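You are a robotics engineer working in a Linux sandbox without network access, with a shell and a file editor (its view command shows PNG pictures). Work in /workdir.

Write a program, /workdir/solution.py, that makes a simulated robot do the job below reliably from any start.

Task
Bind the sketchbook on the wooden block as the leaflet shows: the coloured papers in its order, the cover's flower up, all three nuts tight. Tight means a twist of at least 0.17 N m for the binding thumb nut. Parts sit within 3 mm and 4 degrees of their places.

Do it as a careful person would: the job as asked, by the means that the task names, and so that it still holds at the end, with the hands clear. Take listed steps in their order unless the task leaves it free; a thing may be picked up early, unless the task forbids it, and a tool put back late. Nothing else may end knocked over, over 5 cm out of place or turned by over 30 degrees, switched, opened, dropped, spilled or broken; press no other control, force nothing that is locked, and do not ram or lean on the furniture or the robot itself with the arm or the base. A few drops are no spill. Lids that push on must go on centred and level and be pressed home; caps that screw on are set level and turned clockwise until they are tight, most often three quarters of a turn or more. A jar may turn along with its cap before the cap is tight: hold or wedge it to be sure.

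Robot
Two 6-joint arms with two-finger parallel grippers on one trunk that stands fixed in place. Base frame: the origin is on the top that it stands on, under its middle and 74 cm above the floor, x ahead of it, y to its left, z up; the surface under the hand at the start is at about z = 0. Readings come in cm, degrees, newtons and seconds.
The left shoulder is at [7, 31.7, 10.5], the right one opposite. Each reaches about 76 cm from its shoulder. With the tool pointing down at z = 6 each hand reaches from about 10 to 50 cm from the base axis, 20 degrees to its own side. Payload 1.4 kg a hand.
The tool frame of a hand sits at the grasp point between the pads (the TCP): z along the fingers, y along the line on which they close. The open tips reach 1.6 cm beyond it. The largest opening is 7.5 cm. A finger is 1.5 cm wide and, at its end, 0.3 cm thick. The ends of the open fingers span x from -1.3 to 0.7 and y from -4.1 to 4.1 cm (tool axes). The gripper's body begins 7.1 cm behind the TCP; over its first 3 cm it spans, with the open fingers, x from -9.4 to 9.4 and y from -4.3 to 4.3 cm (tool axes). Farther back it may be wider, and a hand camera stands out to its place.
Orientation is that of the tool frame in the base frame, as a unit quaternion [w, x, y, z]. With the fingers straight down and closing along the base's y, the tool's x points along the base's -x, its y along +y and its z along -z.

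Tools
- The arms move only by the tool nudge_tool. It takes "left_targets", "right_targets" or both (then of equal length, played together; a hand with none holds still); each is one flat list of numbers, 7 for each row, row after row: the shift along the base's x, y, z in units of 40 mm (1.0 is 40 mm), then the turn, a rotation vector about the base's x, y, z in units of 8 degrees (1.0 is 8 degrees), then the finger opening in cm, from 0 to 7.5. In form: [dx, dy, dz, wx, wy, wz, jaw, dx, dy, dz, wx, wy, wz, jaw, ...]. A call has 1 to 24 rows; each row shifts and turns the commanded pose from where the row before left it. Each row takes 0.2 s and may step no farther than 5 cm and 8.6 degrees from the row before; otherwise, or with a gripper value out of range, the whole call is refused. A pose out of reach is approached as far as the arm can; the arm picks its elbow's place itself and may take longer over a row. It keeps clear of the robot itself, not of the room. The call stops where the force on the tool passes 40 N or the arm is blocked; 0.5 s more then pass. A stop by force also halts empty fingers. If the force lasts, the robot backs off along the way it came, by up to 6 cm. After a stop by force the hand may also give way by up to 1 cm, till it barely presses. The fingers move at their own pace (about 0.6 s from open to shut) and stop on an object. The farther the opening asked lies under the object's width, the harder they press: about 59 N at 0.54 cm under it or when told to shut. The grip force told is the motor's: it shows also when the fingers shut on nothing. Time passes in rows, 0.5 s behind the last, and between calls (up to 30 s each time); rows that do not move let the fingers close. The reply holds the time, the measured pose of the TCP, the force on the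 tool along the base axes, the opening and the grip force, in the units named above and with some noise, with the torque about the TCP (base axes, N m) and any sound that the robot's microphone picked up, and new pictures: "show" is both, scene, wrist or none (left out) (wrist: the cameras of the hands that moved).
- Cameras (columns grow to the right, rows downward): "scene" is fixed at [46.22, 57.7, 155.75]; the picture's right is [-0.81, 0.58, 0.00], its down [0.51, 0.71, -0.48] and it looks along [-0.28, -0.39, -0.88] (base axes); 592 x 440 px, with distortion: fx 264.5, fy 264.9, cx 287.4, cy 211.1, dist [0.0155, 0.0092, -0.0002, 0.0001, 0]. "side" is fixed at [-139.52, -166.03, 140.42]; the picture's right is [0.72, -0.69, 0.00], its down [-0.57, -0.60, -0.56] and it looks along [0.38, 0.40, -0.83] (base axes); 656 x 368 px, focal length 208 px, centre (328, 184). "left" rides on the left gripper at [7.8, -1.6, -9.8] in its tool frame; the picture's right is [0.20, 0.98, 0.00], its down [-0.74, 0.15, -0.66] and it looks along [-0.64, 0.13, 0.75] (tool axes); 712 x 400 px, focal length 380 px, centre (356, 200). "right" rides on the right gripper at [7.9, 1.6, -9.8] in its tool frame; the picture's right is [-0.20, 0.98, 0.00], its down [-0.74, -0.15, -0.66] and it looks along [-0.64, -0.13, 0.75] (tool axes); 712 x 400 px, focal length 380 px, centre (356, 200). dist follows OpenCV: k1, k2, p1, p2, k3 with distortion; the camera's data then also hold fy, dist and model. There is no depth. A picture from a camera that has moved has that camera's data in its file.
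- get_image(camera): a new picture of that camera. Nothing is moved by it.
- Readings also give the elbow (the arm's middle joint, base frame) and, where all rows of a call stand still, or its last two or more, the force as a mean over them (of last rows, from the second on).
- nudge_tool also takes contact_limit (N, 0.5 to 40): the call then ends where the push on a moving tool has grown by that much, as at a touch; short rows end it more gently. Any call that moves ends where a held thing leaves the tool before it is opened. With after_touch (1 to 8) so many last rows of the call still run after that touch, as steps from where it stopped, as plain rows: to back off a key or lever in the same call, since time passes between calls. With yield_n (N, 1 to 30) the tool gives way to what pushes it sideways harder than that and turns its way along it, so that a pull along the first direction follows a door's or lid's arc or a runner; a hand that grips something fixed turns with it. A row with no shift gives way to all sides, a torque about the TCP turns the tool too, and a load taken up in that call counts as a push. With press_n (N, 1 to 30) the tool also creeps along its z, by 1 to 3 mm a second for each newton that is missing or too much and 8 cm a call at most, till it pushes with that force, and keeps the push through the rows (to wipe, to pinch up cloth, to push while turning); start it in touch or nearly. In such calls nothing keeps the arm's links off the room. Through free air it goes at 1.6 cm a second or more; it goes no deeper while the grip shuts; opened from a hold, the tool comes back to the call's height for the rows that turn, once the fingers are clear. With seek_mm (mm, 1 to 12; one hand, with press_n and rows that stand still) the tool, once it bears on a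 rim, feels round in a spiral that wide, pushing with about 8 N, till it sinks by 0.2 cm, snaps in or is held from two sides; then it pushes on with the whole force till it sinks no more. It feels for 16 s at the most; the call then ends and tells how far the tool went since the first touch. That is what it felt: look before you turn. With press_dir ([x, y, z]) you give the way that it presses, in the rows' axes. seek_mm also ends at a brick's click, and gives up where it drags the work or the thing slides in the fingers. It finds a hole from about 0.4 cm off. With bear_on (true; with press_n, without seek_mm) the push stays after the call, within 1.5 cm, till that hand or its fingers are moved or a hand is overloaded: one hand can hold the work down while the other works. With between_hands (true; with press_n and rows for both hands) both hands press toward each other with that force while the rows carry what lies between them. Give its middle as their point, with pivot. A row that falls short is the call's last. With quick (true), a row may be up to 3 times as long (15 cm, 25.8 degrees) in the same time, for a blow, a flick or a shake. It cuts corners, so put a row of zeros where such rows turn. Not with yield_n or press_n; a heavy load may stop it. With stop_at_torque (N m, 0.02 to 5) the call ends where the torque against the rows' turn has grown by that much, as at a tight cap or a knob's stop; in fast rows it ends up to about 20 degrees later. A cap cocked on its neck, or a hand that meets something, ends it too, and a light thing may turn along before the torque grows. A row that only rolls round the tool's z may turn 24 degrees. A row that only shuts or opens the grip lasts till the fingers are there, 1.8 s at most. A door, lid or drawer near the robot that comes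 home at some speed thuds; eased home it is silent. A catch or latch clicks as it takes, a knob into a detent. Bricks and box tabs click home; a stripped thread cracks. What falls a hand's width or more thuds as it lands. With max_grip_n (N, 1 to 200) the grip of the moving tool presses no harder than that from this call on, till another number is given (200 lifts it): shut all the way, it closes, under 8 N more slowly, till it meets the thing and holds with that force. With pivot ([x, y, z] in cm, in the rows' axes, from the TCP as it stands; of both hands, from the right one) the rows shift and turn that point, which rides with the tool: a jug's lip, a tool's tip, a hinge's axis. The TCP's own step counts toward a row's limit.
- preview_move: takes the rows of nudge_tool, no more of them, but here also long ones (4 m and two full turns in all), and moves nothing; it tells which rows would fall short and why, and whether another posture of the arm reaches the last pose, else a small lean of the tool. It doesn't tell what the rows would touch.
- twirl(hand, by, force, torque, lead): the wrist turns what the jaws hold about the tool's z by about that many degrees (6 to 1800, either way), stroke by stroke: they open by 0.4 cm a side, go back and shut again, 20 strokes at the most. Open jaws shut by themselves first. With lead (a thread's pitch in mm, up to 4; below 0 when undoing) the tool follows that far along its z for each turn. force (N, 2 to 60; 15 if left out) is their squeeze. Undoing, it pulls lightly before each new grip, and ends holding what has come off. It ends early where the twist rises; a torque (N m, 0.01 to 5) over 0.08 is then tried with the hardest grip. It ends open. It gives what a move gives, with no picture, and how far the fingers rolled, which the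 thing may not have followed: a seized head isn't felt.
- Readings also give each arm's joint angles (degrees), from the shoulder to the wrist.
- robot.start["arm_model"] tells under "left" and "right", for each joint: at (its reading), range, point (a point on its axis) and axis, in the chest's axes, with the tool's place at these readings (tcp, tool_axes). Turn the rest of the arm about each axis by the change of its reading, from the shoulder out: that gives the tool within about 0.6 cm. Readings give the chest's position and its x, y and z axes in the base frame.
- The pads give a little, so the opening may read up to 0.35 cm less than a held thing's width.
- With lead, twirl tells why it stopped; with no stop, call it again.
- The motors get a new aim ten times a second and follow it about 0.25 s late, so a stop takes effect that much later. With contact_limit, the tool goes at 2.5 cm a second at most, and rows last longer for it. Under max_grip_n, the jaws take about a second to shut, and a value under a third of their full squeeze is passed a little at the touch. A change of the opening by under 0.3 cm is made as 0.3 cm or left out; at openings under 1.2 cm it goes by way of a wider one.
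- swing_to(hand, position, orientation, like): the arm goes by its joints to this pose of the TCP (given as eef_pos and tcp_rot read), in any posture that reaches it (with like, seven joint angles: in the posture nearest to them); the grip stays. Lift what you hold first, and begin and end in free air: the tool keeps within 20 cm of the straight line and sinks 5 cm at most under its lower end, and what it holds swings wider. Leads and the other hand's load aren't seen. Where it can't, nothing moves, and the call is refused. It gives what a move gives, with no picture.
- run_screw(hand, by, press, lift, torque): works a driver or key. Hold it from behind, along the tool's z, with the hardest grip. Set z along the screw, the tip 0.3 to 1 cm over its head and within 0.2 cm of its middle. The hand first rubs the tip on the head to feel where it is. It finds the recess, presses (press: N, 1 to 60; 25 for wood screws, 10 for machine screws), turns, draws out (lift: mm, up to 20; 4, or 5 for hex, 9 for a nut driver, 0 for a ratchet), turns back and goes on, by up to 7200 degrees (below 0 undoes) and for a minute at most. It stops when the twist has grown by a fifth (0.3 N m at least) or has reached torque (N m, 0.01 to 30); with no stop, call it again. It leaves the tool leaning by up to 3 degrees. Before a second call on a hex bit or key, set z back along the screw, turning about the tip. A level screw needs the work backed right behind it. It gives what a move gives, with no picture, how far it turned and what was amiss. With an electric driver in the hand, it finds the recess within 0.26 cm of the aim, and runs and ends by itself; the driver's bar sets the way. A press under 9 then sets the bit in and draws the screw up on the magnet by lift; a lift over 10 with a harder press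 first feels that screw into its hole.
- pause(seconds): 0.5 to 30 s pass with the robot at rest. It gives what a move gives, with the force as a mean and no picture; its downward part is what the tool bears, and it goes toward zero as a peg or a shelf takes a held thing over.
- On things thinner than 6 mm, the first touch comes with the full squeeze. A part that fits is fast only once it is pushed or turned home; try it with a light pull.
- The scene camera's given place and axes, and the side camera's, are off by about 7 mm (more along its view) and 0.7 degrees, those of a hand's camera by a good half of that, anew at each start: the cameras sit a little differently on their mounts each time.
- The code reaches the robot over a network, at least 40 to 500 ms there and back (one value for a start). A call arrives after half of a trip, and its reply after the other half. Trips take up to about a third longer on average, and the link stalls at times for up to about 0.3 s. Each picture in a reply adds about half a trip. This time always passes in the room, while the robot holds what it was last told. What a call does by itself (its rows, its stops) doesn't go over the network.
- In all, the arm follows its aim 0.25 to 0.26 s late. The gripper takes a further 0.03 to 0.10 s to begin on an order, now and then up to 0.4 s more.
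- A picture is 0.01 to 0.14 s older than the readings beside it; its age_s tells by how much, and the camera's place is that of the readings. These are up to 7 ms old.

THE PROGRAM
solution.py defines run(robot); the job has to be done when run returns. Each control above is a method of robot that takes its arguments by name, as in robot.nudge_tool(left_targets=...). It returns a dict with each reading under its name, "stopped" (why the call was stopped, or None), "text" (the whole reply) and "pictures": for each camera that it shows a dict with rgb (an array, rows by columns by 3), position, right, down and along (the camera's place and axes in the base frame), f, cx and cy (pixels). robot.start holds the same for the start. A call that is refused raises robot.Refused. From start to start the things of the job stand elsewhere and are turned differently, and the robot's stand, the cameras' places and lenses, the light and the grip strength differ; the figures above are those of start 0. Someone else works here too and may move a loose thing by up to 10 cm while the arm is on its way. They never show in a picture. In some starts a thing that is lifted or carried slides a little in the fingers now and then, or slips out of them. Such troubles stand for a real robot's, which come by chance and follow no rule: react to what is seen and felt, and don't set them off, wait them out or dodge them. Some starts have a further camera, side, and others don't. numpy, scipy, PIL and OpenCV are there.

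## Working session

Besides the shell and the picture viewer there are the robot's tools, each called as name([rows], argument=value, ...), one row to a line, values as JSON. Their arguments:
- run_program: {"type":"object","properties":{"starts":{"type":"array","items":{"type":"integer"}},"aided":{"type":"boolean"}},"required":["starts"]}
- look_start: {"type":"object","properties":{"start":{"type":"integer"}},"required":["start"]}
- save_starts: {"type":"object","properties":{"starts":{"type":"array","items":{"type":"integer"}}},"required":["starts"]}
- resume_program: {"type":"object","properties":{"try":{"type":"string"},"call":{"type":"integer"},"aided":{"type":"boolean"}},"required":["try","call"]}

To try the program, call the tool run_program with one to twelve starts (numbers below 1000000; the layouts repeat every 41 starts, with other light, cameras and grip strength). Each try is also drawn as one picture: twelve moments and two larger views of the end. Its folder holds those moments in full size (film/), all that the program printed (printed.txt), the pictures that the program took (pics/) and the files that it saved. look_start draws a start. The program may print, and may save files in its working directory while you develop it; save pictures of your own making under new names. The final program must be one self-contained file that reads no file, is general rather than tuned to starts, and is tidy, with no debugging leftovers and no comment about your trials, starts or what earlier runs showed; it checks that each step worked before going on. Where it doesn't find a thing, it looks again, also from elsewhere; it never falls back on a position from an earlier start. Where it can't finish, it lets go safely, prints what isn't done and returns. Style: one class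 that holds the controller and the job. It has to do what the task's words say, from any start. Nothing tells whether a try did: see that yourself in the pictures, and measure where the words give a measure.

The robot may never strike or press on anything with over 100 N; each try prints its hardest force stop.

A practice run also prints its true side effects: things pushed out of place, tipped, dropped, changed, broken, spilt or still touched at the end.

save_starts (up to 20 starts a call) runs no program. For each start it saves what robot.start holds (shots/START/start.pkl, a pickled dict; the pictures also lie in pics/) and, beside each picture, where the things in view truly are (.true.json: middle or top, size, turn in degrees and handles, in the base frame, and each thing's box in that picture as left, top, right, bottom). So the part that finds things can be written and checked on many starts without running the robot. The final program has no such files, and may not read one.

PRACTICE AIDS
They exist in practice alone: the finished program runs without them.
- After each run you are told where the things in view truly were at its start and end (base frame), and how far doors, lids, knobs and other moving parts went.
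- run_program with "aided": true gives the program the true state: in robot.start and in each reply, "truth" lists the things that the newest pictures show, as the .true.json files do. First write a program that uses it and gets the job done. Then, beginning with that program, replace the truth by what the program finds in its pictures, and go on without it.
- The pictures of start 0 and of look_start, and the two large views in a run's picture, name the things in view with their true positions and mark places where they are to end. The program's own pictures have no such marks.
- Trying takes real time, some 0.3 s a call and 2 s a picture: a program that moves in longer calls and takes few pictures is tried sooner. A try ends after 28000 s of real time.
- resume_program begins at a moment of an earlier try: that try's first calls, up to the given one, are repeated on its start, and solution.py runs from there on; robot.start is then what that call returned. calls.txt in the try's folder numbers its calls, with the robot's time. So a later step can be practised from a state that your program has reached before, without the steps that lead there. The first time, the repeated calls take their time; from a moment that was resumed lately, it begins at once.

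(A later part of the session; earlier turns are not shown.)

run_program(starts=[96,111,115,118,119,120,121,123,124,125,126,127], aided=true)

```text
start 96: the program ran to its end; ended at 1597 s after 911 calls; force stops 0; side effects: none; picture: runs/030_start96/film.png
truly, at the start (base frame, cm): post bar middle [18.6, 58.9, 3.5], turned -79.0 degrees; back cover middle [32.8, 8.5, 6.8], turned 90.0 degrees; white paper block middle [36.8, 59.5, 6.8], turned 90.0 degrees; yellow paper block middle [40.8, 8.5, 6.8], turned 90.0 degrees; pink paper block middle [40.8, 59.5, 6.8], turned 90.0 degrees; blue paper block middle [28.8, 8.5, 6.8], turned 90.0 degrees; green paper block middle [32.8, 59.5, 6.8], turned 90.0 degrees; brown paper block middle [36.8, 8.5, 6.8], turned 90.0 degrees; front cover middle [28.8, 59.5, 6.8], turned 90.0 degrees; spine strip middle [20.5, 7.0, 2.2], turned -90.0 degrees; binding block middle [36.0, 34.0, 3.4], turned -90.0 degrees; yellow t-shirt middle [38.7, -21.0, 2.2], its own corners (two of the hem, then the upper outer ends) [[33.7, -23.3, 0.3], [39.1, -20.4, 0.2], [41.9, -27.2, 0.1], [34.3, -9.5, 0.1]], the middle of its top edge [43.2, -17.5, 0.2], 22% lying open; bookbinding board middle [30.0, 34.0, 2.0], turned -90.0 degrees; bookbinding leaflet middle [57.0, 34.0, 13.3], turned -90.0 degrees; pantograph kit board middle [37.0, 17.0, -29.4], turned -90.0 degrees
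truly, at the end (base frame, cm): post bar middle [38.7, 33.9, 8.1], turned -91.0 degrees; white paper block middle [33.9, 33.8, 6.4], turned -90.0 degrees; green paper block middle [33.9, 33.9, 8.3], turned -91.0 degrees; front cover middle [33.9, 33.9, 9.2], turned -91.0 degrees; spine strip middle [38.7, 33.8, 9.6], turned 89.0 degrees; binding thumb nut middle [38.7, 28.7, 10.4], turned -71.0 degrees; binding thumb nut middle [38.8, 39.1, 10.4], turned 152.0 degrees; binding thumb nut middle [38.7, 33.9, 10.4], turned 141.0 degrees; yellow t-shirt middle [38.7, -21.0, 2.2], its own corners (two of the hem, then the upper outer ends) [[33.7, -23.3, 0.3], [39.1, -20.4, 0.2], [41.9, -27.2, 0.1], [34.3, -9.5, 0.1]], the middle of its top edge [43.2, -17.5, 0.2], 22% lying open; bookbinding board middle [30.0, 34.0, 2.0], turned -90.0 degrees; binding block middle [36.0, 33.9, 3.4], turned -90.0 degrees; bookbinding leaflet middle [57.0, 34.0, 13.3], turned -90.0 degrees

start 111: the program ran to its end; ended at 1638 s after 1003 calls; force stops 0; side effects: none; picture: runs/030_start111/film.png
truly, at the start (base frame, cm): post bar middle [26.8, 58.1, 3.5], turned -112.0 degrees; back cover middle [37.8, 8.5, 6.8], turned 90.0 degrees; white paper block middle [41.8, 59.5, 6.8], turned 90.0 degrees; yellow paper block middle [45.8, 8.5, 6.8], turned 90.0 degrees; pink paper block middle [45.8, 59.5, 6.8], turned 90.0 degrees; blue paper block middle [33.8, 8.5, 6.8], turned 90.0 degrees; green paper block middle [37.8, 59.5, 6.8], turned 90.0 degrees; brown paper block middle [41.8, 8.5, 6.8], turned 90.0 degrees; front cover middle [33.8, 59.5, 6.8], turned 90.0 degrees; spine strip middle [25.5, 7.0, 2.2], turned -90.0 degrees; binding thumb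 nut middle [27.7, 45.5, 1.5], turned -38.0 degrees; yellow t-shirt middle [43.7, -21.0, 2.2], its own corners (two of the hem, then the upper outer ends) [[38.7, -23.3, 0.3], [44.1, -20.4, 0.2], [46.9, -27.2, 0.1], [39.3, -9.5, 0.1]], the middle of its top edge [48.2, -17.5, 0.2], 22% lying open; bookbinding board middle [35.0, 34.0, 2.0], turned -90.0 degrees; binding block middle [41.0, 34.0, 3.4], turned -90.0 degrees
truly, at the end (base frame, cm): post bar middle [43.7, 33.9, 8.1], turned 89.0 degrees; back cover middle [38.9, 33.8, 6.1], turned 90.0 degrees; white paper block middle [38.9, 33.8, 6.4], turned -90.0 degrees; pink paper block middle [38.9, 33.9, 7.3], turned -90.0 degrees; blue paper block middle [38.9, 33.9, 7.8], turned 90.0 degrees; green paper block middle [38.9, 33.9, 8.3], turned -90.0 degrees; front cover middle [39.0, 33.9, 9.2], turned -91.0 degrees; spine strip middle [43.7, 34.0, 9.6], turned 89.0 degrees; binding thumb nut middle [43.7, 33.9, 10.4], turned 133.0 degrees; binding thumb nut middle [43.7, 28.7, 10.4], turned -118.0 degrees; binding thumb nut middle [43.8, 39.1, 10.4], turned -45.0 degrees; yellow t-shirt middle [43.7, -21.0, 2.2], its own corners (two of the hem, then the upper outer ends) [[38.7, -23.3, 0.3], [44.1, -20.4, 0.2], [46.9, -27.2, 0.1], [39.3, -9.5, 0.1]], the middle of its top edge [48.2, -17.5, 0.2], 22% lying open; bookbinding board middle [35.0, 34.0, 2.0], turned -90.0 degrees; binding block middle [41.0, 33.9, 3.4], turned -90.0 degrees
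Trouble: the brown paper slipped out of the left hand.

start 115: the program ran to its end; ended at 1681 s after 1033 calls; force stops 0; side effects: none; picture: runs/030_start115/film.png
truly, at the start (base frame, cm): post bar middle [20.7, 64.7, 3.5], turned -16.0 degrees; back cover middle [37.8, 8.5, 6.8], turned 90.0 degrees; white paper block middle [41.8, 59.5, 6.8], turned 90.0 degrees; yellow paper block middle [45.8, 8.5, 6.8], turned 90.0 degrees; pink paper block middle [45.8, 59.5, 6.8], turned 90.0 degrees; blue paper block middle [33.8, 8.5, 6.8], turned 90.0 degrees; green paper block middle [37.8, 59.5, 6.8], turned 90.0 degrees; brown paper block middle [41.8, 8.5, 6.8], turned 90.0 degrees; front cover middle [33.8, 59.5, 6.8], turned 90.0 degrees; spine strip middle [25.5, 7.0, 2.2], turned -90.0 degrees; yellow t-shirt middle [43.7, -21.0, 2.2], its own corners (two of the hem, then the upper outer ends) [[38.7, -23.3, 0.3], [44.1, -20.4, 0.2], [46.9, -27.2, 0.1], [39.3, -9.5, 0.1]], the middle of its top edge [48.2, -17.5, 0.2], 22% lying open; bookbinding board middle [35.0, 34.0, 2.0], turned -90.0 degrees; binding block middle [41.0, 34.0, 3.4], turned -90.0 degrees
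truly, at the end (base frame, cm): post bar middle [43.7, 33.9, 8.1], turned -91.0 degrees; front cover middle [38.9, 34.0, 9.2], turned -91.0 degrees; spine strip middle [43.7, 34.0, 9.6], turned 89.0 degrees; binding thumb nut middle [43.7, 28.7, 10.4], turned -134.0 degrees; binding thumb nut middle [43.7, 33.9, 10.4], turned 73.0 degrees; yellow t-shirt middle [43.7, -21.0, 2.2], its own corners (two of the hem, then the upper outer ends) [[38.7, -23.3, 0.3], [44.1, -20.4, 0.2], [46.9, -27.2, 0.1], [39.3, -9.5, 0.1]], the middle of its top edge [48.2, -17.5, 0.2], 22% lying open; bookbinding board middle [35.0, 34.0, 2.0], turned -90.0 degrees; binding block middle [41.0, 33.9, 3.4], turned -90.0 degrees

start 118: the program ran to its end; ended at 1674 s after 1030 calls; force stops 2, the hardest at 46 N; side effects: none; picture: runs/030_start118/film.png
truly, at the start (base frame, cm): post bar middle [23.9, 68.4, 3.5], turned -81.0 degrees; back cover middle [37.8, 8.5, 6.8], turned 90.0 degrees; white paper block middle [41.8, 59.5, 6.8], turned 90.0 degrees; yellow paper block middle [45.8, 8.5, 6.8], turned 90.0 degrees; pink paper block middle [45.8, 59.5, 6.8], turned 90.0 degrees; blue paper block middle [33.8, 8.5, 6.8], turned 90.0 degrees; green paper block middle [37.8, 59.5, 6.8], turned 90.0 degrees; brown paper block middle [41.8, 8.5, 6.8], turned 90.0 degrees; front cover middle [33.8, 59.5, 6.8], turned 90.0 degrees; spine strip middle [25.5, 7.0, 2.2], turned -90.0 degrees; yellow t-shirt middle [43.7, -21.0, 2.2], its own corners (two of the hem, then the upper outer ends) [[38.7, -23.3, 0.3], [44.1, -20.4, 0.2], [46.9, -27.2, 0.1], [39.3, -9.5, 0.1]], the middle of its top edge [48.2, -17.5, 0.2], 22% lying open; bookbinding board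 middle [35.0, 34.0, 2.0], turned -90.0 degrees; binding block middle [41.0, 34.0, 3.4], turned -90.0 degrees
truly, at the end (base frame, cm): post bar middle [43.7, 33.9, 8.1], turned -91.0 degrees; back cover middle [38.9, 33.9, 6.1], turned 90.0 degrees; white paper block middle [38.9, 33.9, 6.4], turned -90.0 degrees; blue paper block middle [38.9, 34.0, 7.8], turned 90.0 degrees; green paper block middle [38.9, 34.0, 8.3], turned -90.0 degrees; brown paper block middle [38.9, 34.0, 8.8], turned 89.0 degrees; front cover middle [38.9, 34.0, 9.2], turned -91.0 degrees; spine strip middle [43.7, 34.0, 9.6], turned 89.0 degrees; binding thumb nut middle [43.7, 28.7, 10.4], turned 56.0 degrees; binding thumb nut middle [43.7, 33.9, 10.4], turned -45.0 degrees; yellow t-shirt middle [43.7, -21.0, 2.2], its own corners (two of the hem, then the upper outer ends) [[38.7, -23.3, 0.3], [44.1, -20.4, 0.2], [46.9, -27.2, 0.1], [39.3, -9.5, 0.1]], the middle of its top edge [48.2, -17.5, 0.2], 22% lying open; bookbinding board middle [35.0, 34.0, 2.0], turned -90.0 degrees; binding block middle [41.0, 34.0, 3.4], turned -90.0 degrees
Trouble: the left arm was stopped: stopped in row 1 (left hand): the force on the tool passed its limit at 46 N (the readings are from after the stop); the commanded pose is now the measured one.
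Trouble: the left arm was stopped: stopped in row 1 (left hand): the force on the tool passed its limit at 40 N (the readings are from after the stop); the commanded pose is now the measured one.
Trouble: there is no way to grasp the nut 1.

start 119: the program ran to its end; ended at 1835 s after 1082 calls; force stops 1, the hardest at 40 N; side effects: none; picture: runs/030_start119/film.png
truly, at the start (base frame, cm): post bar middle [21.2, 63.1, 3.5], turned 17.0 degrees; back cover middle [37.8, 8.5, 6.8], turned 90.0 degrees; white paper block middle [41.8, 59.5, 6.8], turned 90.0 degrees; yellow paper block middle [45.8, 8.5, 6.8], turned 90.0 degrees; pink paper block middle [45.8, 59.5, 6.8], turned 90.0 degrees; blue paper block middle [33.8, 8.5, 6.8], turned 90.0 degrees; green paper block middle [37.8, 59.5, 6.8], turned 90.0 degrees; brown paper block middle [41.8, 8.5, 6.8], turned 90.0 degrees; front cover middle [33.8, 59.5, 6.8], turned 90.0 degrees; spine strip middle [25.5, 7.0, 2.2], turned -90.0 degrees; binding thumb nut middle [28.2, 36.6, 1.5], turned -49.0 degrees; yellow t-shirt middle [43.7, -21.0, 2.2], its own corners (two of the hem, then the upper outer ends) [[38.7, -23.3, 0.3], [44.1, -20.4, 0.2], [46.9, -27.2, 0.1], [39.3, -9.5, 0.1]], the middle of its top edge [48.2, -17.5, 0.2], 22% lying open; bookbinding board middle [35.0, 34.0, 2.0], turned -90.0 degrees; binding block middle [41.0, 34.0, 3.4], turned -90.0 degrees
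truly, at the end (base frame, cm): post bar middle [43.7, 33.9, 8.1], turned -91.0 degrees; front cover middle [38.9, 34.0, 9.2], turned -91.0 degrees; spine strip middle [43.7, 34.0, 9.6], turned 89.0 degrees; binding thumb nut middle [43.7, 28.7, 10.4], turned -178.0 degrees; binding thumb nut middle [43.8, 33.9, 10.4], turned 132.0 degrees; yellow t-shirt middle [43.7, -21.0, 2.2], its own corners (two of the hem, then the upper outer ends) [[38.7, -23.3, 0.3], [44.1, -20.4, 0.2], [46.9, -27.2, 0.1], [39.3, -9.5, 0.1]], the middle of its top edge [48.2, -17.5, 0.2], 22% lying open; bookbinding board middle [35.0, 34.0, 2.0], turned -90.0 degrees; binding block middle [41.0, 34.0, 3.4], turned -90.0 degrees
Trouble: the nut 1 slipped out of the left hand.
Trouble: the left arm was stopped: stopped in row 1 (left hand): the force on the tool passed its limit at 40 N (the readings are from after the stop); the commanded pose is now the measured one.
Trouble: the nut 3 did not slip into its place.

start 120: the program ran to its end; ended at 1698 s after 982 calls; force stops 0; side effects: none; picture: runs/030_start120/film.png
truly, at the start (base frame, cm): post bar middle [22.6, 64.2, 3.5], turned -70.0 degrees; back cover middle [32.8, 8.5, 6.8], turned 90.0 degrees; white paper block middle [36.8, 59.5, 6.8], turned 90.0 degrees; yellow paper block middle [40.8, 8.5, 6.8], turned 90.0 degrees; pink paper block middle [40.8, 59.5, 6.8], turned 90.0 degrees; blue paper block middle [28.8, 8.5, 6.8], turned 90.0 degrees; green paper block middle [32.8, 59.5, 6.8], turned 90.0 degrees; brown paper block middle [36.8, 8.5, 6.8], turned 90.0 degrees; front cover middle [28.8, 59.5, 6.8], turned 90.0 degrees; spine strip middle [20.5, 7.0, 2.2], turned -90.0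 degrees; binding thumb nut middle [41.5, 45.7, 1.5], turned 78.0 degrees; binding block middle [36.0, 34.0, 3.4], turned -90.0 degrees; yellow t-shirt middle [38.7, -21.0, 2.2], its own corners (two of the hem, then the upper outer ends) [[33.7, -23.3, 0.3], [39.1, -20.4, 0.2], [41.9, -27.2, 0.1], [34.3, -9.5, 0.1]], the middle of its top edge [43.2, -17.5, 0.2], 22% lying open; bookbinding board middle [30.0, 34.0, 2.0], turned -90.0 degrees; bookbinding leaflet middle [57.0, 34.0, 13.3], turned -90.0 degrees; pantograph kit board middle [37.0, 17.0, -29.4], turned -90.0 degrees
truly, at the end (base frame, cm): post bar middle [38.7, 33.9, 8.1], turned -91.0 degrees; white paper block middle [33.9, 33.9, 6.4], turned -90.0 degrees; blue paper block middle [33.9, 34.0, 7.8], turned 90.0 degrees; green paper block middle [33.9, 34.0, 8.3], turned -90.0 degrees; front cover middle [33.9, 34.0, 9.2], turned -91.0 degrees; spine strip middle [38.7, 34.0, 9.6], turned 89.0 degrees; binding thumb nut middle [38.8, 39.1, 10.4], turned 77.0 degrees; binding thumb nut middle [38.7, 33.9, 10.4], turned 162.0 degrees; binding thumb nut middle [38.7, 28.7, 10.4], turned -76.0 degrees; yellow t-shirt middle [38.7, -21.0, 2.2], its own corners (two of the hem, then the upper outer ends) [[33.7, -23.3, 0.3], [39.1, -20.4, 0.2], [41.9, -27.2, 0.1], [34.3, -9.5, 0.1]], the middle of its top edge [43.2, -17.5, 0.2], 22% lying open; bookbinding board middle [30.0, 34.0, 2.0], turned -90.0 degrees; binding block middle [36.0, 34.0, 3.4], turned -90.0 degrees; bookbinding leaflet middle [57.0, 34.0, 13.3], turned -90.0 degrees
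Trouble: the back cover slipped out of the left hand.

start 121: the program ran to its end; ended at 1652 s after 1053 calls; force stops 0; side effects: none; picture: runs/030_start121/film.png
truly, at the start (base frame, cm): post bar middle [20.9, 52.1, 3.5], turned 164.0 degrees; back cover middle [37.8, 8.5, 6.8], turned 90.0 degrees; white paper block middle [41.8, 59.5, 6.8], turned 90.0 degrees; yellow paper block middle [45.8, 8.5, 6.8], turned 90.0 degrees; pink paper block middle [45.8, 59.5, 6.8], turned 90.0 degrees; blue paper block middle [33.8, 8.5, 6.8], turned 90.0 degrees; green paper block middle [37.8, 59.5, 6.8], turned 90.0 degrees; brown paper block middle [41.8, 8.5, 6.8], turned 90.0 degrees; front cover middle [33.8, 59.5, 6.8], turned 90.0 degrees; spine strip middle [25.5, 7.0, 2.2], turned -90.0 degrees; binding thumb nut middle [32.9, 42.8, 1.5], turned -138.0 degrees; yellow t-shirt middle [43.7, -21.0, 2.2], its own corners (two of the hem, then the upper outer ends) [[38.7, -23.3, 0.3], [44.1, -20.4, 0.2], [46.9, -27.2, 0.1], [39.3, -9.5, 0.1]], the middle of its top edge [48.2, -17.5, 0.2], 22% lying open; bookbinding board middle [35.0, 34.0, 2.0], turned -90.0 degrees; binding block middle [41.0, 34.0, 3.4], turned -90.0 degrees
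truly, at the end (base frame, cm): post bar middle [43.7, 33.9, 8.1], turned 89.0 degrees; back cover middle [38.9, 33.9, 6.1], turned 90.0 degrees; white paper block middle [38.9, 33.9, 6.4], turned -90.0 degrees; yellow paper block middle [38.9, 33.9, 6.9], turned 90.0 degrees; pink paper block middle [38.9, 33.9, 7.4], turned -90.0 degrees; blue paper block middle [38.9, 33.9, 7.8], turned 90.0 degrees; green paper block middle [38.9, 34.0, 8.3], turned -91.0 degrees; brown paper block middle [38.9, 34.0, 8.8], turned 89.0 degrees; front cover middle [38.9, 34.0, 9.2], turned -91.0 degrees; spine strip middle [43.7, 33.9, 9.6], turned 89.0 degrees; binding thumb nut middle [43.7, 28.7, 10.4], turned 89.0 degrees; binding thumb nut middle [43.7, 33.9, 10.4], turned 13.0 degrees; yellow t-shirt middle [43.7, -21.0, 2.2], its own corners (two of the hem, then the upper outer ends) [[38.7, -23.3, 0.3], [44.1, -20.4, 0.2], [46.9, -27.2, 0.1], [39.3, -9.5, 0.1]], the middle of its top edge [48.2, -17.5, 0.2], 22% lying open; bookbinding board middle [35.0, 34.0, 2.0], turned -90.0 degrees; binding block middle [41.0, 33.9, 3.4], turned -90.0 degrees
Trouble: the nut 3 slipped out of the left hand.

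start 123: the program ran to its end; ended at 2104 s after 1063 calls; force stops 0; side effects: none; picture: runs/030_start123/film.png
truly, at the start (base frame, cm): post bar middle [28.8, 58.7, 3.5], turned 89.0 degrees; back cover middle [37.8, 8.5, 6.8], turned 90.0 degrees; white paper block middle [41.8, 59.5, 6.8], turned 90.0 degrees; yellow paper block middle [45.8, 8.5, 6.8], turned 90.0 degrees; pink paper block middle [45.8, 59.5, 6.8], turned 90.0 degrees; blue paper block middle [33.8, 8.5, 6.8], turned 90.0 degrees; green paper block middle [37.8, 59.5, 6.8], turned 90.0 degrees; brown paper block middle [41.8, 8.5, 6.8], turned 90.0 degrees; front cover middle [33.8, 59.5, 6.8], turned 90.0 degrees; spine strip middle [25.5, 7.0, 2.2], turned -90.0 degrees; binding thumb nut middle [25.2, 31.2, 1.5], turned 41.0 degrees; binding thumb nut middle [42.0, 47.4, 1.5], turned 100.0 degrees; yellow t-shirt middle [43.7, -21.0, 2.2], its own corners (two of the hem, then the upper outer ends) [[38.7, -23.3, 0.3], [44.1, -20.4, 0.2], [46.9, -27.2, 0.1], [39.3, -9.5, 0.1]], the middle of its top edge [48.2, -17.5, 0.2], 22% lying open; bookbinding board middle [35.0, 34.0, 2.0], turned -90.0 degrees; binding block middle [41.0, 34.0, 3.4], turned -90.0 degrees
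truly, at the end (base frame, cm): post bar middle [43.8, 33.9, 8.1], turned 89.0 degrees; front cover middle [39.0, 34.0, 9.2], turned -91.0 degrees; spine strip middle [43.7, 34.0, 9.6], turned 89.0 degrees; binding thumb nut middle [43.8, 33.9, 10.4], turned -119.0 degrees; binding thumb nut middle [43.7, 28.7, 10.4], turned -158.0 degrees; yellow t-shirt middle [43.7, -21.0, 2.2], its own corners (two of the hem, then the upper outer ends) [[38.7, -23.3, 0.3], [44.1, -20.4, 0.2], [46.9, -27.2, 0.1], [39.3, -9.5, 0.1]], the middle of its top edge [48.2, -17.5, 0.2], 22% lying open; bookbinding board middle [35.0, 34.0, 2.0], turned -90.0 degrees; binding block middle [41.0, 33.9, 3.4], turned -90.0 degrees
Trouble: the bar did not slip into its place.
Trouble: the bar did not slip into its place.
Trouble: the bar did not slip into its place.
Trouble: the bar did not slip into its place.
Trouble: the strip slipped out of the left hand.

start 124: the program ran to its end; ended at 1509 s after 970 calls; force stops 0; side effects: none; picture: runs/030_start124/film.png
truly, at the start (base frame, cm): post bar middle [20.2, 69.0, 3.5], turned 166.0 degrees; back cover middle [37.8, 8.5, 6.8], turned 90.0 degrees; white paper block middle [41.8, 59.5, 6.8], turned 90.0 degrees; yellow paper block middle [45.8, 8.5, 6.8], turned 90.0 degrees; pink paper block middle [45.8, 59.5, 6.8], turned 90.0 degrees; blue paper block middle [33.8, 8.5, 6.8], turned 90.0 degrees; green paper block middle [37.8, 59.5, 6.8], turned 90.0 degrees; brown paper block middle [41.8, 8.5, 6.8], turned 90.0 degrees; front cover middle [33.8, 59.5, 6.8], turned 90.0 degrees; spine strip middle [25.5, 7.0, 2.2], turned -90.0 degrees; binding thumb nut middle [26.2, 50.6, 1.5], turned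 126.0 degrees; yellow t-shirt middle [43.7, -21.0, 2.2], its own corners (two of the hem, then the upper outer ends) [[38.7, -23.3, 0.3], [44.1, -20.4, 0.2], [46.9, -27.2, 0.1], [39.3, -9.5, 0.1]], the middle of its top edge [48.2, -17.5, 0.2], 22% lying open; bookbinding board middle [35.0, 34.0, 2.0], turned -90.0 degrees; binding block middle [41.0, 34.0, 3.4], turned -90.0 degrees
truly, at the end (base frame, cm): post bar middle [43.7, 33.9, 8.1], turned 89.0 degrees; back cover middle [38.9, 33.9, 6.1], turned 90.0 degrees; yellow paper block middle [38.9, 33.9, 6.9], turned 90.0 degrees; blue paper block middle [38.9, 34.0, 7.8], turned 90.0 degrees; green paper block middle [38.9, 34.0, 8.3], turned -91.0 degrees; brown paper block middle [38.9, 34.0, 8.8], turned 89.0 degrees; front cover middle [38.9, 34.0, 9.2], turned -91.0 degrees; spine strip middle [43.7, 34.0, 9.6], turned 89.0 degrees; binding thumb nut middle [43.7, 33.9, 10.4], turned -73.0 degrees; binding thumb nut middle [43.7, 28.7, 10.4], turned -107.0 degrees; yellow t-shirt middle [43.7, -21.0, 2.2], its own corners (two of the hem, then the upper outer ends) [[38.7, -23.3, 0.3], [44.1, -20.4, 0.2], [46.9, -27.2, 0.1], [39.3, -9.5, 0.1]], the middle of its top edge [48.2, -17.5, 0.2], 22% lying open; bookbinding board middle [35.0, 34.0, 2.0], turned -90.0 degrees; binding block middle [41.0, 34.0, 3.4], turned -90.0 degrees

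start 125: the program ran to its end; ended at 1663 s after 1002 calls; force stops 0; side effects: none; picture: runs/030_start125/film.png
truly, at the start (base frame, cm): post bar middle [22.2, 66.4, 3.5], turned -132.0 degrees; back cover middle [37.8, 8.5, 6.8], turned 90.0 degrees; white paper block middle [41.8, 59.5, 6.8], turned 90.0 degrees; yellow paper block middle [45.8, 8.5, 6.8], turned 90.0 degrees; pink paper block middle [45.8, 59.5, 6.8], turned 90.0 degrees; blue paper block middle [33.8, 8.5, 6.8], turned 90.0 degrees; green paper block middle [37.8, 59.5, 6.8], turned 90.0 degrees; brown paper block middle [41.8, 8.5, 6.8], turned 90.0 degrees; front cover middle [33.8, 59.5, 6.8], turned 90.0 degrees; spine strip middle [25.5, 7.0, 2.2], turned -90.0 degrees; binding thumb nut middle [29.8, 21.0, 1.5], turned -48.0 degrees; binding thumb nut middle [20.2, 29.0, 1.5], turned 28.0 degrees; binding thumb nut middle [26.8, 33.8, 1.5], turned -8.0 degrees; yellow t-shirt middle [43.7, -21.0, 2.2], its own corners (two of the hem, then the upper outer ends) [[38.7, -23.3, 0.3], [44.1, -20.4, 0.2], [46.9, -27.2, 0.1], [39.3, -9.5, 0.1]], the middle of its top edge [48.2, -17.5, 0.2], 22% lying open; bookbinding board middle [35.0, 34.0, 2.0], turned -90.0 degrees; binding block middle [41.0, 34.0, 3.4], turned -90.0 degrees
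truly, at the end (base frame, cm): post bar middle [43.7, 33.9, 8.1], turned 89.0 degrees; back cover middle [38.9, 33.9, 6.1], turned 90.0 degrees; white paper block middle [38.9, 33.9, 6.4], turned -91.0 degrees; yellow paper block middle [38.8, 33.9, 6.9], turned 89.0 degrees; pink paper block middle [38.9, 33.9, 7.4], turned -91.0 degrees; blue paper block middle [38.9, 34.0, 7.9], turned 89.0 degrees; green paper block middle [38.9, 34.0, 8.3], turned -91.0 degrees; brown paper block middle [38.9, 34.0, 8.8], turned 89.0 degrees; front cover middle [38.9, 34.0, 9.2], turned -91.0 degrees; spine strip middle [43.7, 34.0, 9.6], turned 89.0 degrees; binding thumb nut middle [43.8, 39.1, 10.4], turned 165.0 degrees; binding thumb nut middle [43.7, 33.9, 10.4], turned -151.0 degrees; binding thumb nut middle [43.7, 28.7, 10.4], turned 177.0 degrees; yellow t-shirt middle [43.7, -21.0, 2.2], its own corners (two of the hem, then the upper outer ends) [[38.7, -23.3, 0.3], [44.1, -20.4, 0.2], [46.9, -27.2, 0.1], [39.3, -9.5, 0.1]], the middle of its top edge [48.2, -17.5, 0.2], 22% lying open; bookbinding board middle [35.0, 34.0, 2.0], turned -90.0 degrees; binding block middle [41.0, 34.0, 3.4], turned -90.0 degrees
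Trouble: the brown paper did not slip into its place.

start 126: the program ran to its end; ended at 1894 s after 1017 calls; force stops 0; side effects: none; picture: runs/030_start126/film.png
truly, at the start (base frame, cm): post bar middle [31.4, 40.9, 3.5], turned 99.0 degrees; back cover middle [37.8, 8.5, 6.8], turned 90.0 degrees; yellow paper block middle [45.8, 8.5, 6.8], turned 90.0 degrees; pink paper block middle [45.8, 59.5, 6.8], turned 90.0 degrees; blue paper block middle [33.8, 8.5, 6.8], turned 90.0 degrees; green paper block middle [37.8, 59.5, 6.8], turned 90.0 degrees; brown paper block middle [41.8, 8.5, 6.8], turned 90.0 degrees; front cover middle [33.8, 59.5, 6.8], turned 90.0 degrees; spine strip middle [25.5, 7.0, 2.2], turned -90.0 degrees; binding thumb nut middle [25.8, 30.0, 1.5], turned 78.0 degrees; yellow t-shirt middle [43.7, -21.0, 2.2], its own corners (two of the hem, then the upper outer ends) [[38.7, -23.3, 0.3], [44.1, -20.4, 0.2], [46.9, -27.2, 0.1], [39.3, -9.5, 0.1]], the middle of its top edge [48.2, -17.5, 0.2], 22% lying open; bookbinding board middle [35.0, 34.0, 2.0], turned -90.0 degrees; binding block middle [41.0, 34.0, 3.4], turned -90.0 degrees
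truly, at the end (base frame, cm): post bar middle [43.7, 33.9, 8.1], turned 89.0 degrees; front cover middle [38.9, 33.9, 9.2], turned -91.0 degrees; spine strip middle [43.7, 33.9, 9.6], turned 89.0 degrees; binding thumb nut middle [43.7, 33.9, 10.4], turned 31.0 degrees; binding thumb nut middle [43.7, 28.7, 10.4], turned -118.0 degrees; yellow t-shirt middle [43.7, -21.0, 2.2], its own corners (two of the hem, then the upper outer ends) [[38.7, -23.3, 0.3], [44.1, -20.4, 0.2], [46.9, -27.2, 0.1], [39.3, -9.5, 0.1]], the middle of its top edge [48.2, -17.5, 0.2], 22% lying open; bookbinding board middle [35.0, 34.0, 2.0], turned -90.0 degrees; binding block middle [41.0, 34.0, 3.4], turned -90.0 degrees

start 127: the program ran to its end; ended at 2075 s after 995 calls; force stops 0; side effects: none; picture: runs/030_start127/film.png
truly, at the start (base frame, cm): post bar middle [17.8, 62.0, 3.5], turned 121.0 degrees; back cover middle [32.8, 13.5, 6.8], turned 90.0 degrees; white paper block middle [36.8, 64.5, 6.8], turned 90.0 degrees; yellow paper block middle [40.8, 13.5, 6.8], turned 90.0 degrees; pink paper block middle [40.8, 64.5, 6.8], turned 90.0 degrees; blue paper block middle [28.8, 13.5, 6.8], turned 90.0 degrees; green paper block middle [32.8, 64.5, 6.8], turned 90.0 degrees; brown paper block middle [36.8, 13.5, 6.8], turned 90.0 degrees; front cover middle [28.8, 64.5, 6.8], turned 90.0 degrees; spine strip middle [20.5, 12.0, 2.2], turned -90.0 degrees; binding thumb nut middle [25.6, 74.5, 1.5], turned -97.0 degrees; binding thumb nut middle [20.3, 30.7, 1.5], turned -68.0 degrees; binding block middle [36.0, 39.0, 3.4], turned -90.0 degrees; bookbinding board middle [30.0, 39.0, 2.0], turned -90.0 degrees; yellow t-shirt middle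 [38.7, -16.0, 2.2], its own corners (two of the hem, then the upper outer ends) [[33.7, -18.3, 0.3], [39.1, -15.4, 0.2], [41.9, -22.2, 0.1], [34.3, -4.5, 0.1]], the middle of its top edge [43.2, -12.5, 0.2], 22% lying open; bookbinding leaflet middle [57.0, 39.0, 13.3], turned -90.0 degrees
truly, at the end (base frame, cm): post bar middle [38.7, 39.0, 8.1], turned 89.0 degrees; back cover middle [33.9, 38.9, 6.1], turned 90.0 degrees; white paper block middle [33.9, 38.9, 6.4], turned -90.0 degrees; yellow paper block middle [33.9, 38.9, 6.9], turned 90.0 degrees; pink paper block middle [33.9, 39.0, 7.4], turned -90.0 degrees; blue paper block middle [33.9, 39.0, 7.8], turned 90.0 degrees; green paper block middle [33.9, 39.0, 8.3], turned -91.0 degrees; brown paper block middle [33.9, 39.0, 8.8], turned 89.0 degrees; front cover middle [33.9, 39.0, 9.2], turned -90.0 degrees; spine strip middle [38.7, 39.0, 9.6], turned 89.0 degrees; binding thumb nut middle [38.8, 44.2, 10.4], turned -55.0 degrees; binding thumb nut middle [38.7, 39.0, 10.4], turned 113.0 degrees; binding thumb nut middle [38.7, 33.8, 10.4], turned -14.0 degrees; bookbinding board middle [30.0, 39.0, 2.0], turned -90.0 degrees; binding block middle [36.0, 39.0, 3.4], turned -90.0 degrees; yellow t-shirt middle [38.7, -16.0, 2.2], its own corners (two of the hem, then the upper outer ends) [[33.7, -18.3, 0.3], [39.1, -15.4, 0.2], [41.9, -22.2, 0.1], [34.3, -4.5, 0.1]], the middle of its top edge [43.2, -12.5, 0.2], 22% lying open
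Trouble: the nut 3 did not slip into its place.
```

```bash
cd /workdir && grep -n TROUBLE runs/030_start118/dev.log runs/030_start119/dev.log runs/030_start123/dev.log runs/030_start125/dev.log runs/030_start127/dev.log | cut -c1-160; cat lg.py
```

```text
runs/030_start118/dev.log:95: 81 TROUBLE the left arm was stopped: stopped in row 1 (left hand): the force on the tool passed its limit at 46 N (the readings ar
runs/030_start118/dev.log:105: 93 TROUBLE the left arm was stopped: stopped in row 1 (left hand): the force on the tool passed its limit at 40 N (the readings a
runs/030_start118/dev.log:569:540 TROUBLE there is no way to grasp the nut 1
runs/030_start119/dev.log:549:537 TROUBLE the nut 1 slipped out of the left hand
runs/030_start119/dev.log:798:773 TROUBLE the left arm was stopped: stopped in row 1 (left hand): the force on the tool passed its limit at 40 N (the readings a
runs/030_start119/dev.log:858:828 TROUBLE the nut 3 did not slip into its place
runs/030_start123/dev.log:80: 72 TROUBLE the bar did not slip into its place
runs/030_start123/dev.log:105: 90 TROUBLE the bar did not slip into its place
runs/030_start123/dev.log:130:108 TROUBLE the bar did not slip into its place
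runs/030_start123/dev.log:170:136 TROUBLE the bar did not slip into its place
runs/030_start123/dev.log:614:567 TROUBLE the strip slipped out of the left hand
runs/030_start125/dev.log:426:424 TROUBLE the brown paper did not slip into its place
runs/030_start127/dev.log:762:728 TROUBLE the nut 3 did not slip into its place
import sys,re
run,a,b=sys.argv[1],int(sys.argv[2]),int(sys.argv[3]); w=int(sys.argv[4]) if len(sys.argv)>4 else 230
for l in open('runs/%s/dev.log'%run):
    try: n=int(l[:4].split()[0])
    except Exception: continue
    l=re.sub(r'''["'](left|right) joints allow[^]]*\]["']''','',l.rstrip())
    if a<=n<=b and not l.endswith('None []'): print(re.sub(r'  +',' ',l)[:w])
```

```bash
cd /workdir && python3 lg.py 030_start118 66 112 200; echo; python3 lg.py 030_start118 532 548 200
```

```text
 66 step left [-0.06 0.08 -0.02 | -0.05 0.19 -0.07] went [-0.08 0.14 -0.05 | -0.01 0.11 -0.00] F[ 0. 0. -2.] T[-0.01 -0.04 0.02] w0.48
 67 locate left 0.97 200 [-0.00 0.02 -0.01 | 0.07 -0.02 0.08]
 67 sight bar 0.94 350 at [2.69 0.07 6.50 | 0.13 -0.09 0.08] d [-0.02 0.01 0.00 | -0.01 0.08 -0.09] truth [2.7 0.1 8.6] y-90 t0
 68 step left [0.01 -0.05 0.02 | -0.09 0.06 -0.06] went [0.03 0.01 0.05 | 0.00 0.00 -0.11] F[-1. 1. -2.] T[0.02 0.01 0.03] w0.48
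 69 locate left 0.96 199 [0.00 0.02 -0.01 | -0.04 0.01 -0.02]
 69 sight bar 0.94 352 at [2.73 0.08 6.55 | 0.10 -0.14 0.04] d [0.00 -0.01 0.01 | 0.01 -0.07 0.09] truth [2.8 0.1 8.7] y-90 t0
 70 line left [ 2.79 -0.07 9. ] err [-0.11 0.01 0.24 | 0.10 0.08 0.03] F[4. 0. 4.] T[-0.13 -0.01 0.04] w0.48 room 19
 71 locate left 0.95 218 [0.03 0.02 0.06 | 0.05 0.03 0.12]
 71 sight bar 0.93 284 at [2.64 0.05 5.92 | -0.02 0.01 0.17] d [0.03 -0.02 -0.01 | -0.17 -0.09 0.02] truth [2.7 0.1 8. ] y-90 t0
 72 jaws left 2.6 F[1. 1. 0.] T[-0.01 0.03 0. ] w2.58 g 0.0
 73 step left [-0.34 -0.01 3.99 | 0.00 0.00 0.00] went [-0.13 0.07 3.95 | -0.00 -0.34 0.12] F[-4. -0. -1.] T[ 0.01 -0.05 -0.04] w2.58
 74 locate left 0.92 450 [0.01 -0.16 -0.04 | 0.22 0.03 0.02]
 74 sight bar 0.94 295 at [2.66 0.01 5.90 | 0.10 0.25 0.25] d [-0.04 0.01 0.02 | 0.10 0.25 0.25] truth [2.7 0.1 8. ] y-90 t0
 74 MARK seat_bar t 121.4
 75 jaws left 4.0 F[-1. 0. 1.] T[0.02 0.02 0.03] w3.98 g 0.1
 75 route left 1 vias to [ 48. 4. 127. 77. -6. -14.] 0.3s
 77 locate left 0.88 61 [0.29 0.19 0.14 | -0.45 0.86 0.05]
 77 sight nut 1 0.78 53 at [-27.26 -1.36 0.45 | -0.04 0.01 60.00] d [-0.02 -0.03 -0.11 | -0.04 -0.01 -0.00] truth [-27.2 -1.3 0.6] y80 t0
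 78 line left [-26.31 0.29 3.44] err [-0.02 -0.02 -0.10 | -0.28 0.07 0.24] F[-0. 2. -1.] T[-0.05 0. -0.01] w3.98 room 20
 79 locate left 0.80 44 NO [-0.20 -0.12 -0.11 | 0.35 -0.76 -0.04]
 79 sight nut 1 0.98 61 at [-27.34 -1.26 -0.00 | 0.07 0.07 60.00] d [-0.08 0.09 -0.45 | 0.06 0.10 -0.00] truth [-27.2 -1.3 0.6] y80 t0
 81 !! nudge_tool stopped in row 1 (left hand): the force on the tool passed its limit at 46 N (the readings are from after the stop); the commanded pose is now the measured one []
 81 TROUBLE the left arm was stopped: stopped in row 1 (left hand): the force on the tool passed its limit at 46 N (the readings are from after the stop); the commanded pose is now the measured one
 83 jaws left 4.0 F[ 1. 0. -0.] T[ 0.06 -0.02 0.02] w3.98 g 0.0
 83 route left 0 vias to [ 47. -9. 132. 75. -4. -16.] 0.0s
 85 locate left 0.90 81 [0.18 0.10 0.22 | -0.44 0.50 -0.11]
 85 sight nut 1 0.97 61 at [-27.34 -1.25 -0.09 | 0.15 0.06 60.00] d [-0.00 0.01 -0.09 | 0.08 0.04 -0.00] truth [-27.2 -1.3 0.6] y80 t0
 87 line left [-26.6 0.01 3.65] err [0.05 -0.04 0.03 | 0.01 0.02 -0.04] F[ 0. 2. -0.] T[-0.07 0.02 -0.02] w3.98 room 22
 88 locate left 0.88 53 NO [-0.10 -0.03 -0.17 | 0.25 -0.31 0.10]
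 88 sight nut 1 0.94 64 at [-27.27 -1.18 -0.18 | 0.15 0.05 60.00] d [0.07 0.08 -0.08 | 0.00 -0.01 -0.00] truth [-27.2 -1.3 0.6] y80 t0
 92 line left [-26.91 -0.56 1.5 ] err [-0.15 -0.09 0.11 | 0.05 -0.19 -0.19] F[ 1. 14. 27.] T[-0.1 -0.51 0.3 ] w3.90 room 27
 93 !! nudge_tool stopped in row 1 (left hand): the force on the tool passed its limit at 40 N (the readings are from after the stop); the commanded pose is now the measured one []
 93 TROUBLE the left arm was stopped: stopped in row 1 (left hand): the force on the tool passed its limit at 40 N (the readings are from after the stop); the commanded pose is now the measured one
 94 jaws left 3.18 F[0. 2. 6.] T[-0.05 -0.09 0.05] w3.16 g 0.1
 95 step left [0.00 0.00 3.50 | 0.00 0.00 0.00] went [0.31 0.16 3.16 | 0.38 -0.80 0.14] F[-1. -0. -1.] T[ 0.05 0.04 -0.04] w3.18
 95 SHOVE nut 1
 95 SHOVED False 1s
 95 SHOVE nut 1
 95 SHOVED False 1s
 95 SHOVE nut 1
 95 SHOVED False 1s
 95 MARK clear_nuts t 167.3
 96 jaws left 2.6 F[0. 1. 0.] T[ 0.02 -0.01 -0.04] w2.68 g 0.1
 96 route left 1 vias to [-11. 8. 90. 72. -35. 73.] 0.1s
 99 locate left 0.93 540 [0.02 0.17 -0.03 | 0.16 0.04 0.05]
 99 sight back cover 0.87 209 at [-3.19 -25.51 6.80 | 0.01 89.79 0.01] d [0.01 -0.01 -0.00 | 0.01 -0.21 0.00] truth [ -3.2 -25.5 6.8] y90 t90
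102 line left [ -3.2 -19.71 11.1 ] err [-0.03 -0.04 -0.04 | -0.33 0.06 0.05] F[ 0. -0. -1.] T[-0.03 0.02 -0.05] w2.68 room 31
103 jaws left 0 F[-2. -0. 1.] T[-0.02 -0.01 -0.06] w0.21 g 50.1
104 through left 9 err [-0.08 0.00 -0.20 | -0.01 0.29 -0.27] F[-1. 1. -2.] T[-0.04 0.02 -0.02] w0.21 g 50.0
105 jaws right 2.6 F[1. 0. 1.] T[0.03 0.02 0.01] w2.60 g 0.0
105 PASS left (-4.3 5.8 a-35 f0) to (-4.5 -6.3 a22 f0) at [5.00 -22.00 27.00 | -6.02 9.44 12.40]
105 route left 0 vias to [-31. -34. 141. -15. 7. 75.] 0.1s
106 route right 0 vias to [32. 10. 80. 12. 24. 89.] 0.0s
108 locate right 0.62 31 NO [0.00 0.00 0.00 | 0.00 0.00 0.00]
108 sight back cover 1.00 254 at [5.07 -21.94 26.83 | -6.90 10.11 12.42] d [0.06 0.01 -0.08 | -0.97 -0.05 -0.07] truth [ 5.1 -21.9 27. ] y103 t168
108 route right 1 vias to [ 41. -10. 118. -6. -8. 90.] 0.3s
110 line right [ -1.88 -31.71 29.35] err [0.02 -0.01 -0.14 | 0.06 0.24 0.15] F[-0. 0. -1.] T[-0.06 -0.02 -0.03] w2.60 room 28
111 line right [ 2.15 -28.96 28.3 ] err [0.04 -0.08 0.14 | 0.19 0.12 -0.21] F[-2. -2. -2.] T[-0.03 0.04 0. ] w2.60 room 28
112 jaws right 0 F[-2. -2. 0.] T[-0.07 0. 0.05] w0.21 g 50.3

532 step left [-0.09 -0.05 -0.16 | 0.03 0.23 -0.06] went [-0.13 -0.04 -0.16 | 0.25 0.26 -0.14] F[-0. 0. -0.] T[ 0. 0. -0.01] w2.08
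533 locate left 0.97 184 [0.03 -0.02 -0.04 | -0.00 0.04 -0.03]
533 sight strip 0.99 111 at [2.71 -0.07 11.16 | 0.06 -4.01 0.44] d [-0.04 -0.02 0.01 | -0.15 0.02 0.04] truth [ 2.7 0. 11.2] y90 t6
534 line left [ 2.56 0.89 11.35] err [-0.02 -0.04 0.09 | -0.12 0.15 -0.03] F[-2. 0. -0.] T[-0.01 0.01 -0.01] w2.08 room 20
535 locate left 0.93 232 [-0.04 -0.01 0.01 | 0.05 -0.02 0.02]
535 sight strip 0.96 111 at [2.70 -0.03 10.05 | -0.37 -3.79 0.46] d [0.03 0.07 -0.01 | -0.31 0.08 -0.02] truth [ 2.7 -0.1 10. ] y90 t6
536 jaws left 3.2 F[-4. -2. -2.] T[-0.03 -0.02 0.02] w3.18 g 0.0
537 step left [-0.26 -0.50 2.95 | 0.00 0.00 0.00] went [-0.26 -0.41 2.77 | 0.04 0.18 -0.31] F[ 0. -0. -1.] T[-0.03 -0.01 0.01] w3.18
537 route left 0 vias to [ 29. -1. 88. 65. -26. -104.] 0.0s
539 jaws left 7.5 F[ 0. 0. -1.] T[0.04 0.03 0.01] w7.46 g 0.0
540 locate left 0.90 640 [0.05 0.01 0.03 | -0.01 0.03 -0.05]
540 sight bar 1.00 69 at [2.72 -0.05 5.88 | -0.00 0.00 0.47] d [0.02 -0.05 0.00 | -0.00 0.00 0.47] truth [ 2.7 -0.1 8. ] y-90 t0
540 sight strip 0.96 219 at [2.72 -0.07 9.76 | 0.07 -0.13 0.53] d [-0.01 -0.00 0.01 | 0.07 -0.13 0.04] truth [ 2.7 -0.1 9.7] y90 t0
540 MARK lay_strip t 890.9
540 SHOVE nut 1
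540 SHOVED False 1s
540 TROUBLE there is no way to grasp the nut 1
541 jaws left 7.5 F[1. 0. 1.] T[ 0.01 0.02 -0.03] w7.46 g 0.1
541 route left 0 vias to [-20. -20. 102. 85. 40. 90.] 0.1s
544 locate left 0.88 309 [-0.01 0.07 0.07 | -0.05 -0.02 0.13]
544 route left 0 vias to [ 90. -20. 110. 80. -35. -65.] 0.1s
547 locate left 0.97 254 [-0.00 -0.06 0.11 | -0.02 0.04 -0.07]
547 detect 2 1s [('nut 1', '[-27.36 -1.75 0.55 | 0.00 0.00 0.00]')] truth [-27.3 -1.7 0.6] y80 t0
547 MEETS [ 46. -11. 133. 75. -5. -17.]
547 MEETS [ 48. 2. 129. 76. -6. -14.]
547 MEETS [ 55. 1. 130. 76. -7. -17.]
547 MEETS [ 48. 2. 128. 77. -6. -14.]
548 jaws left 4.0 F[ 1. -0. -0.] T[ 0.02 0.01 -0.03] w3.96 g 0.1
548 route left 0 vias to [ 41. 3. 127. 77. -5. -12.] 0.0s
```

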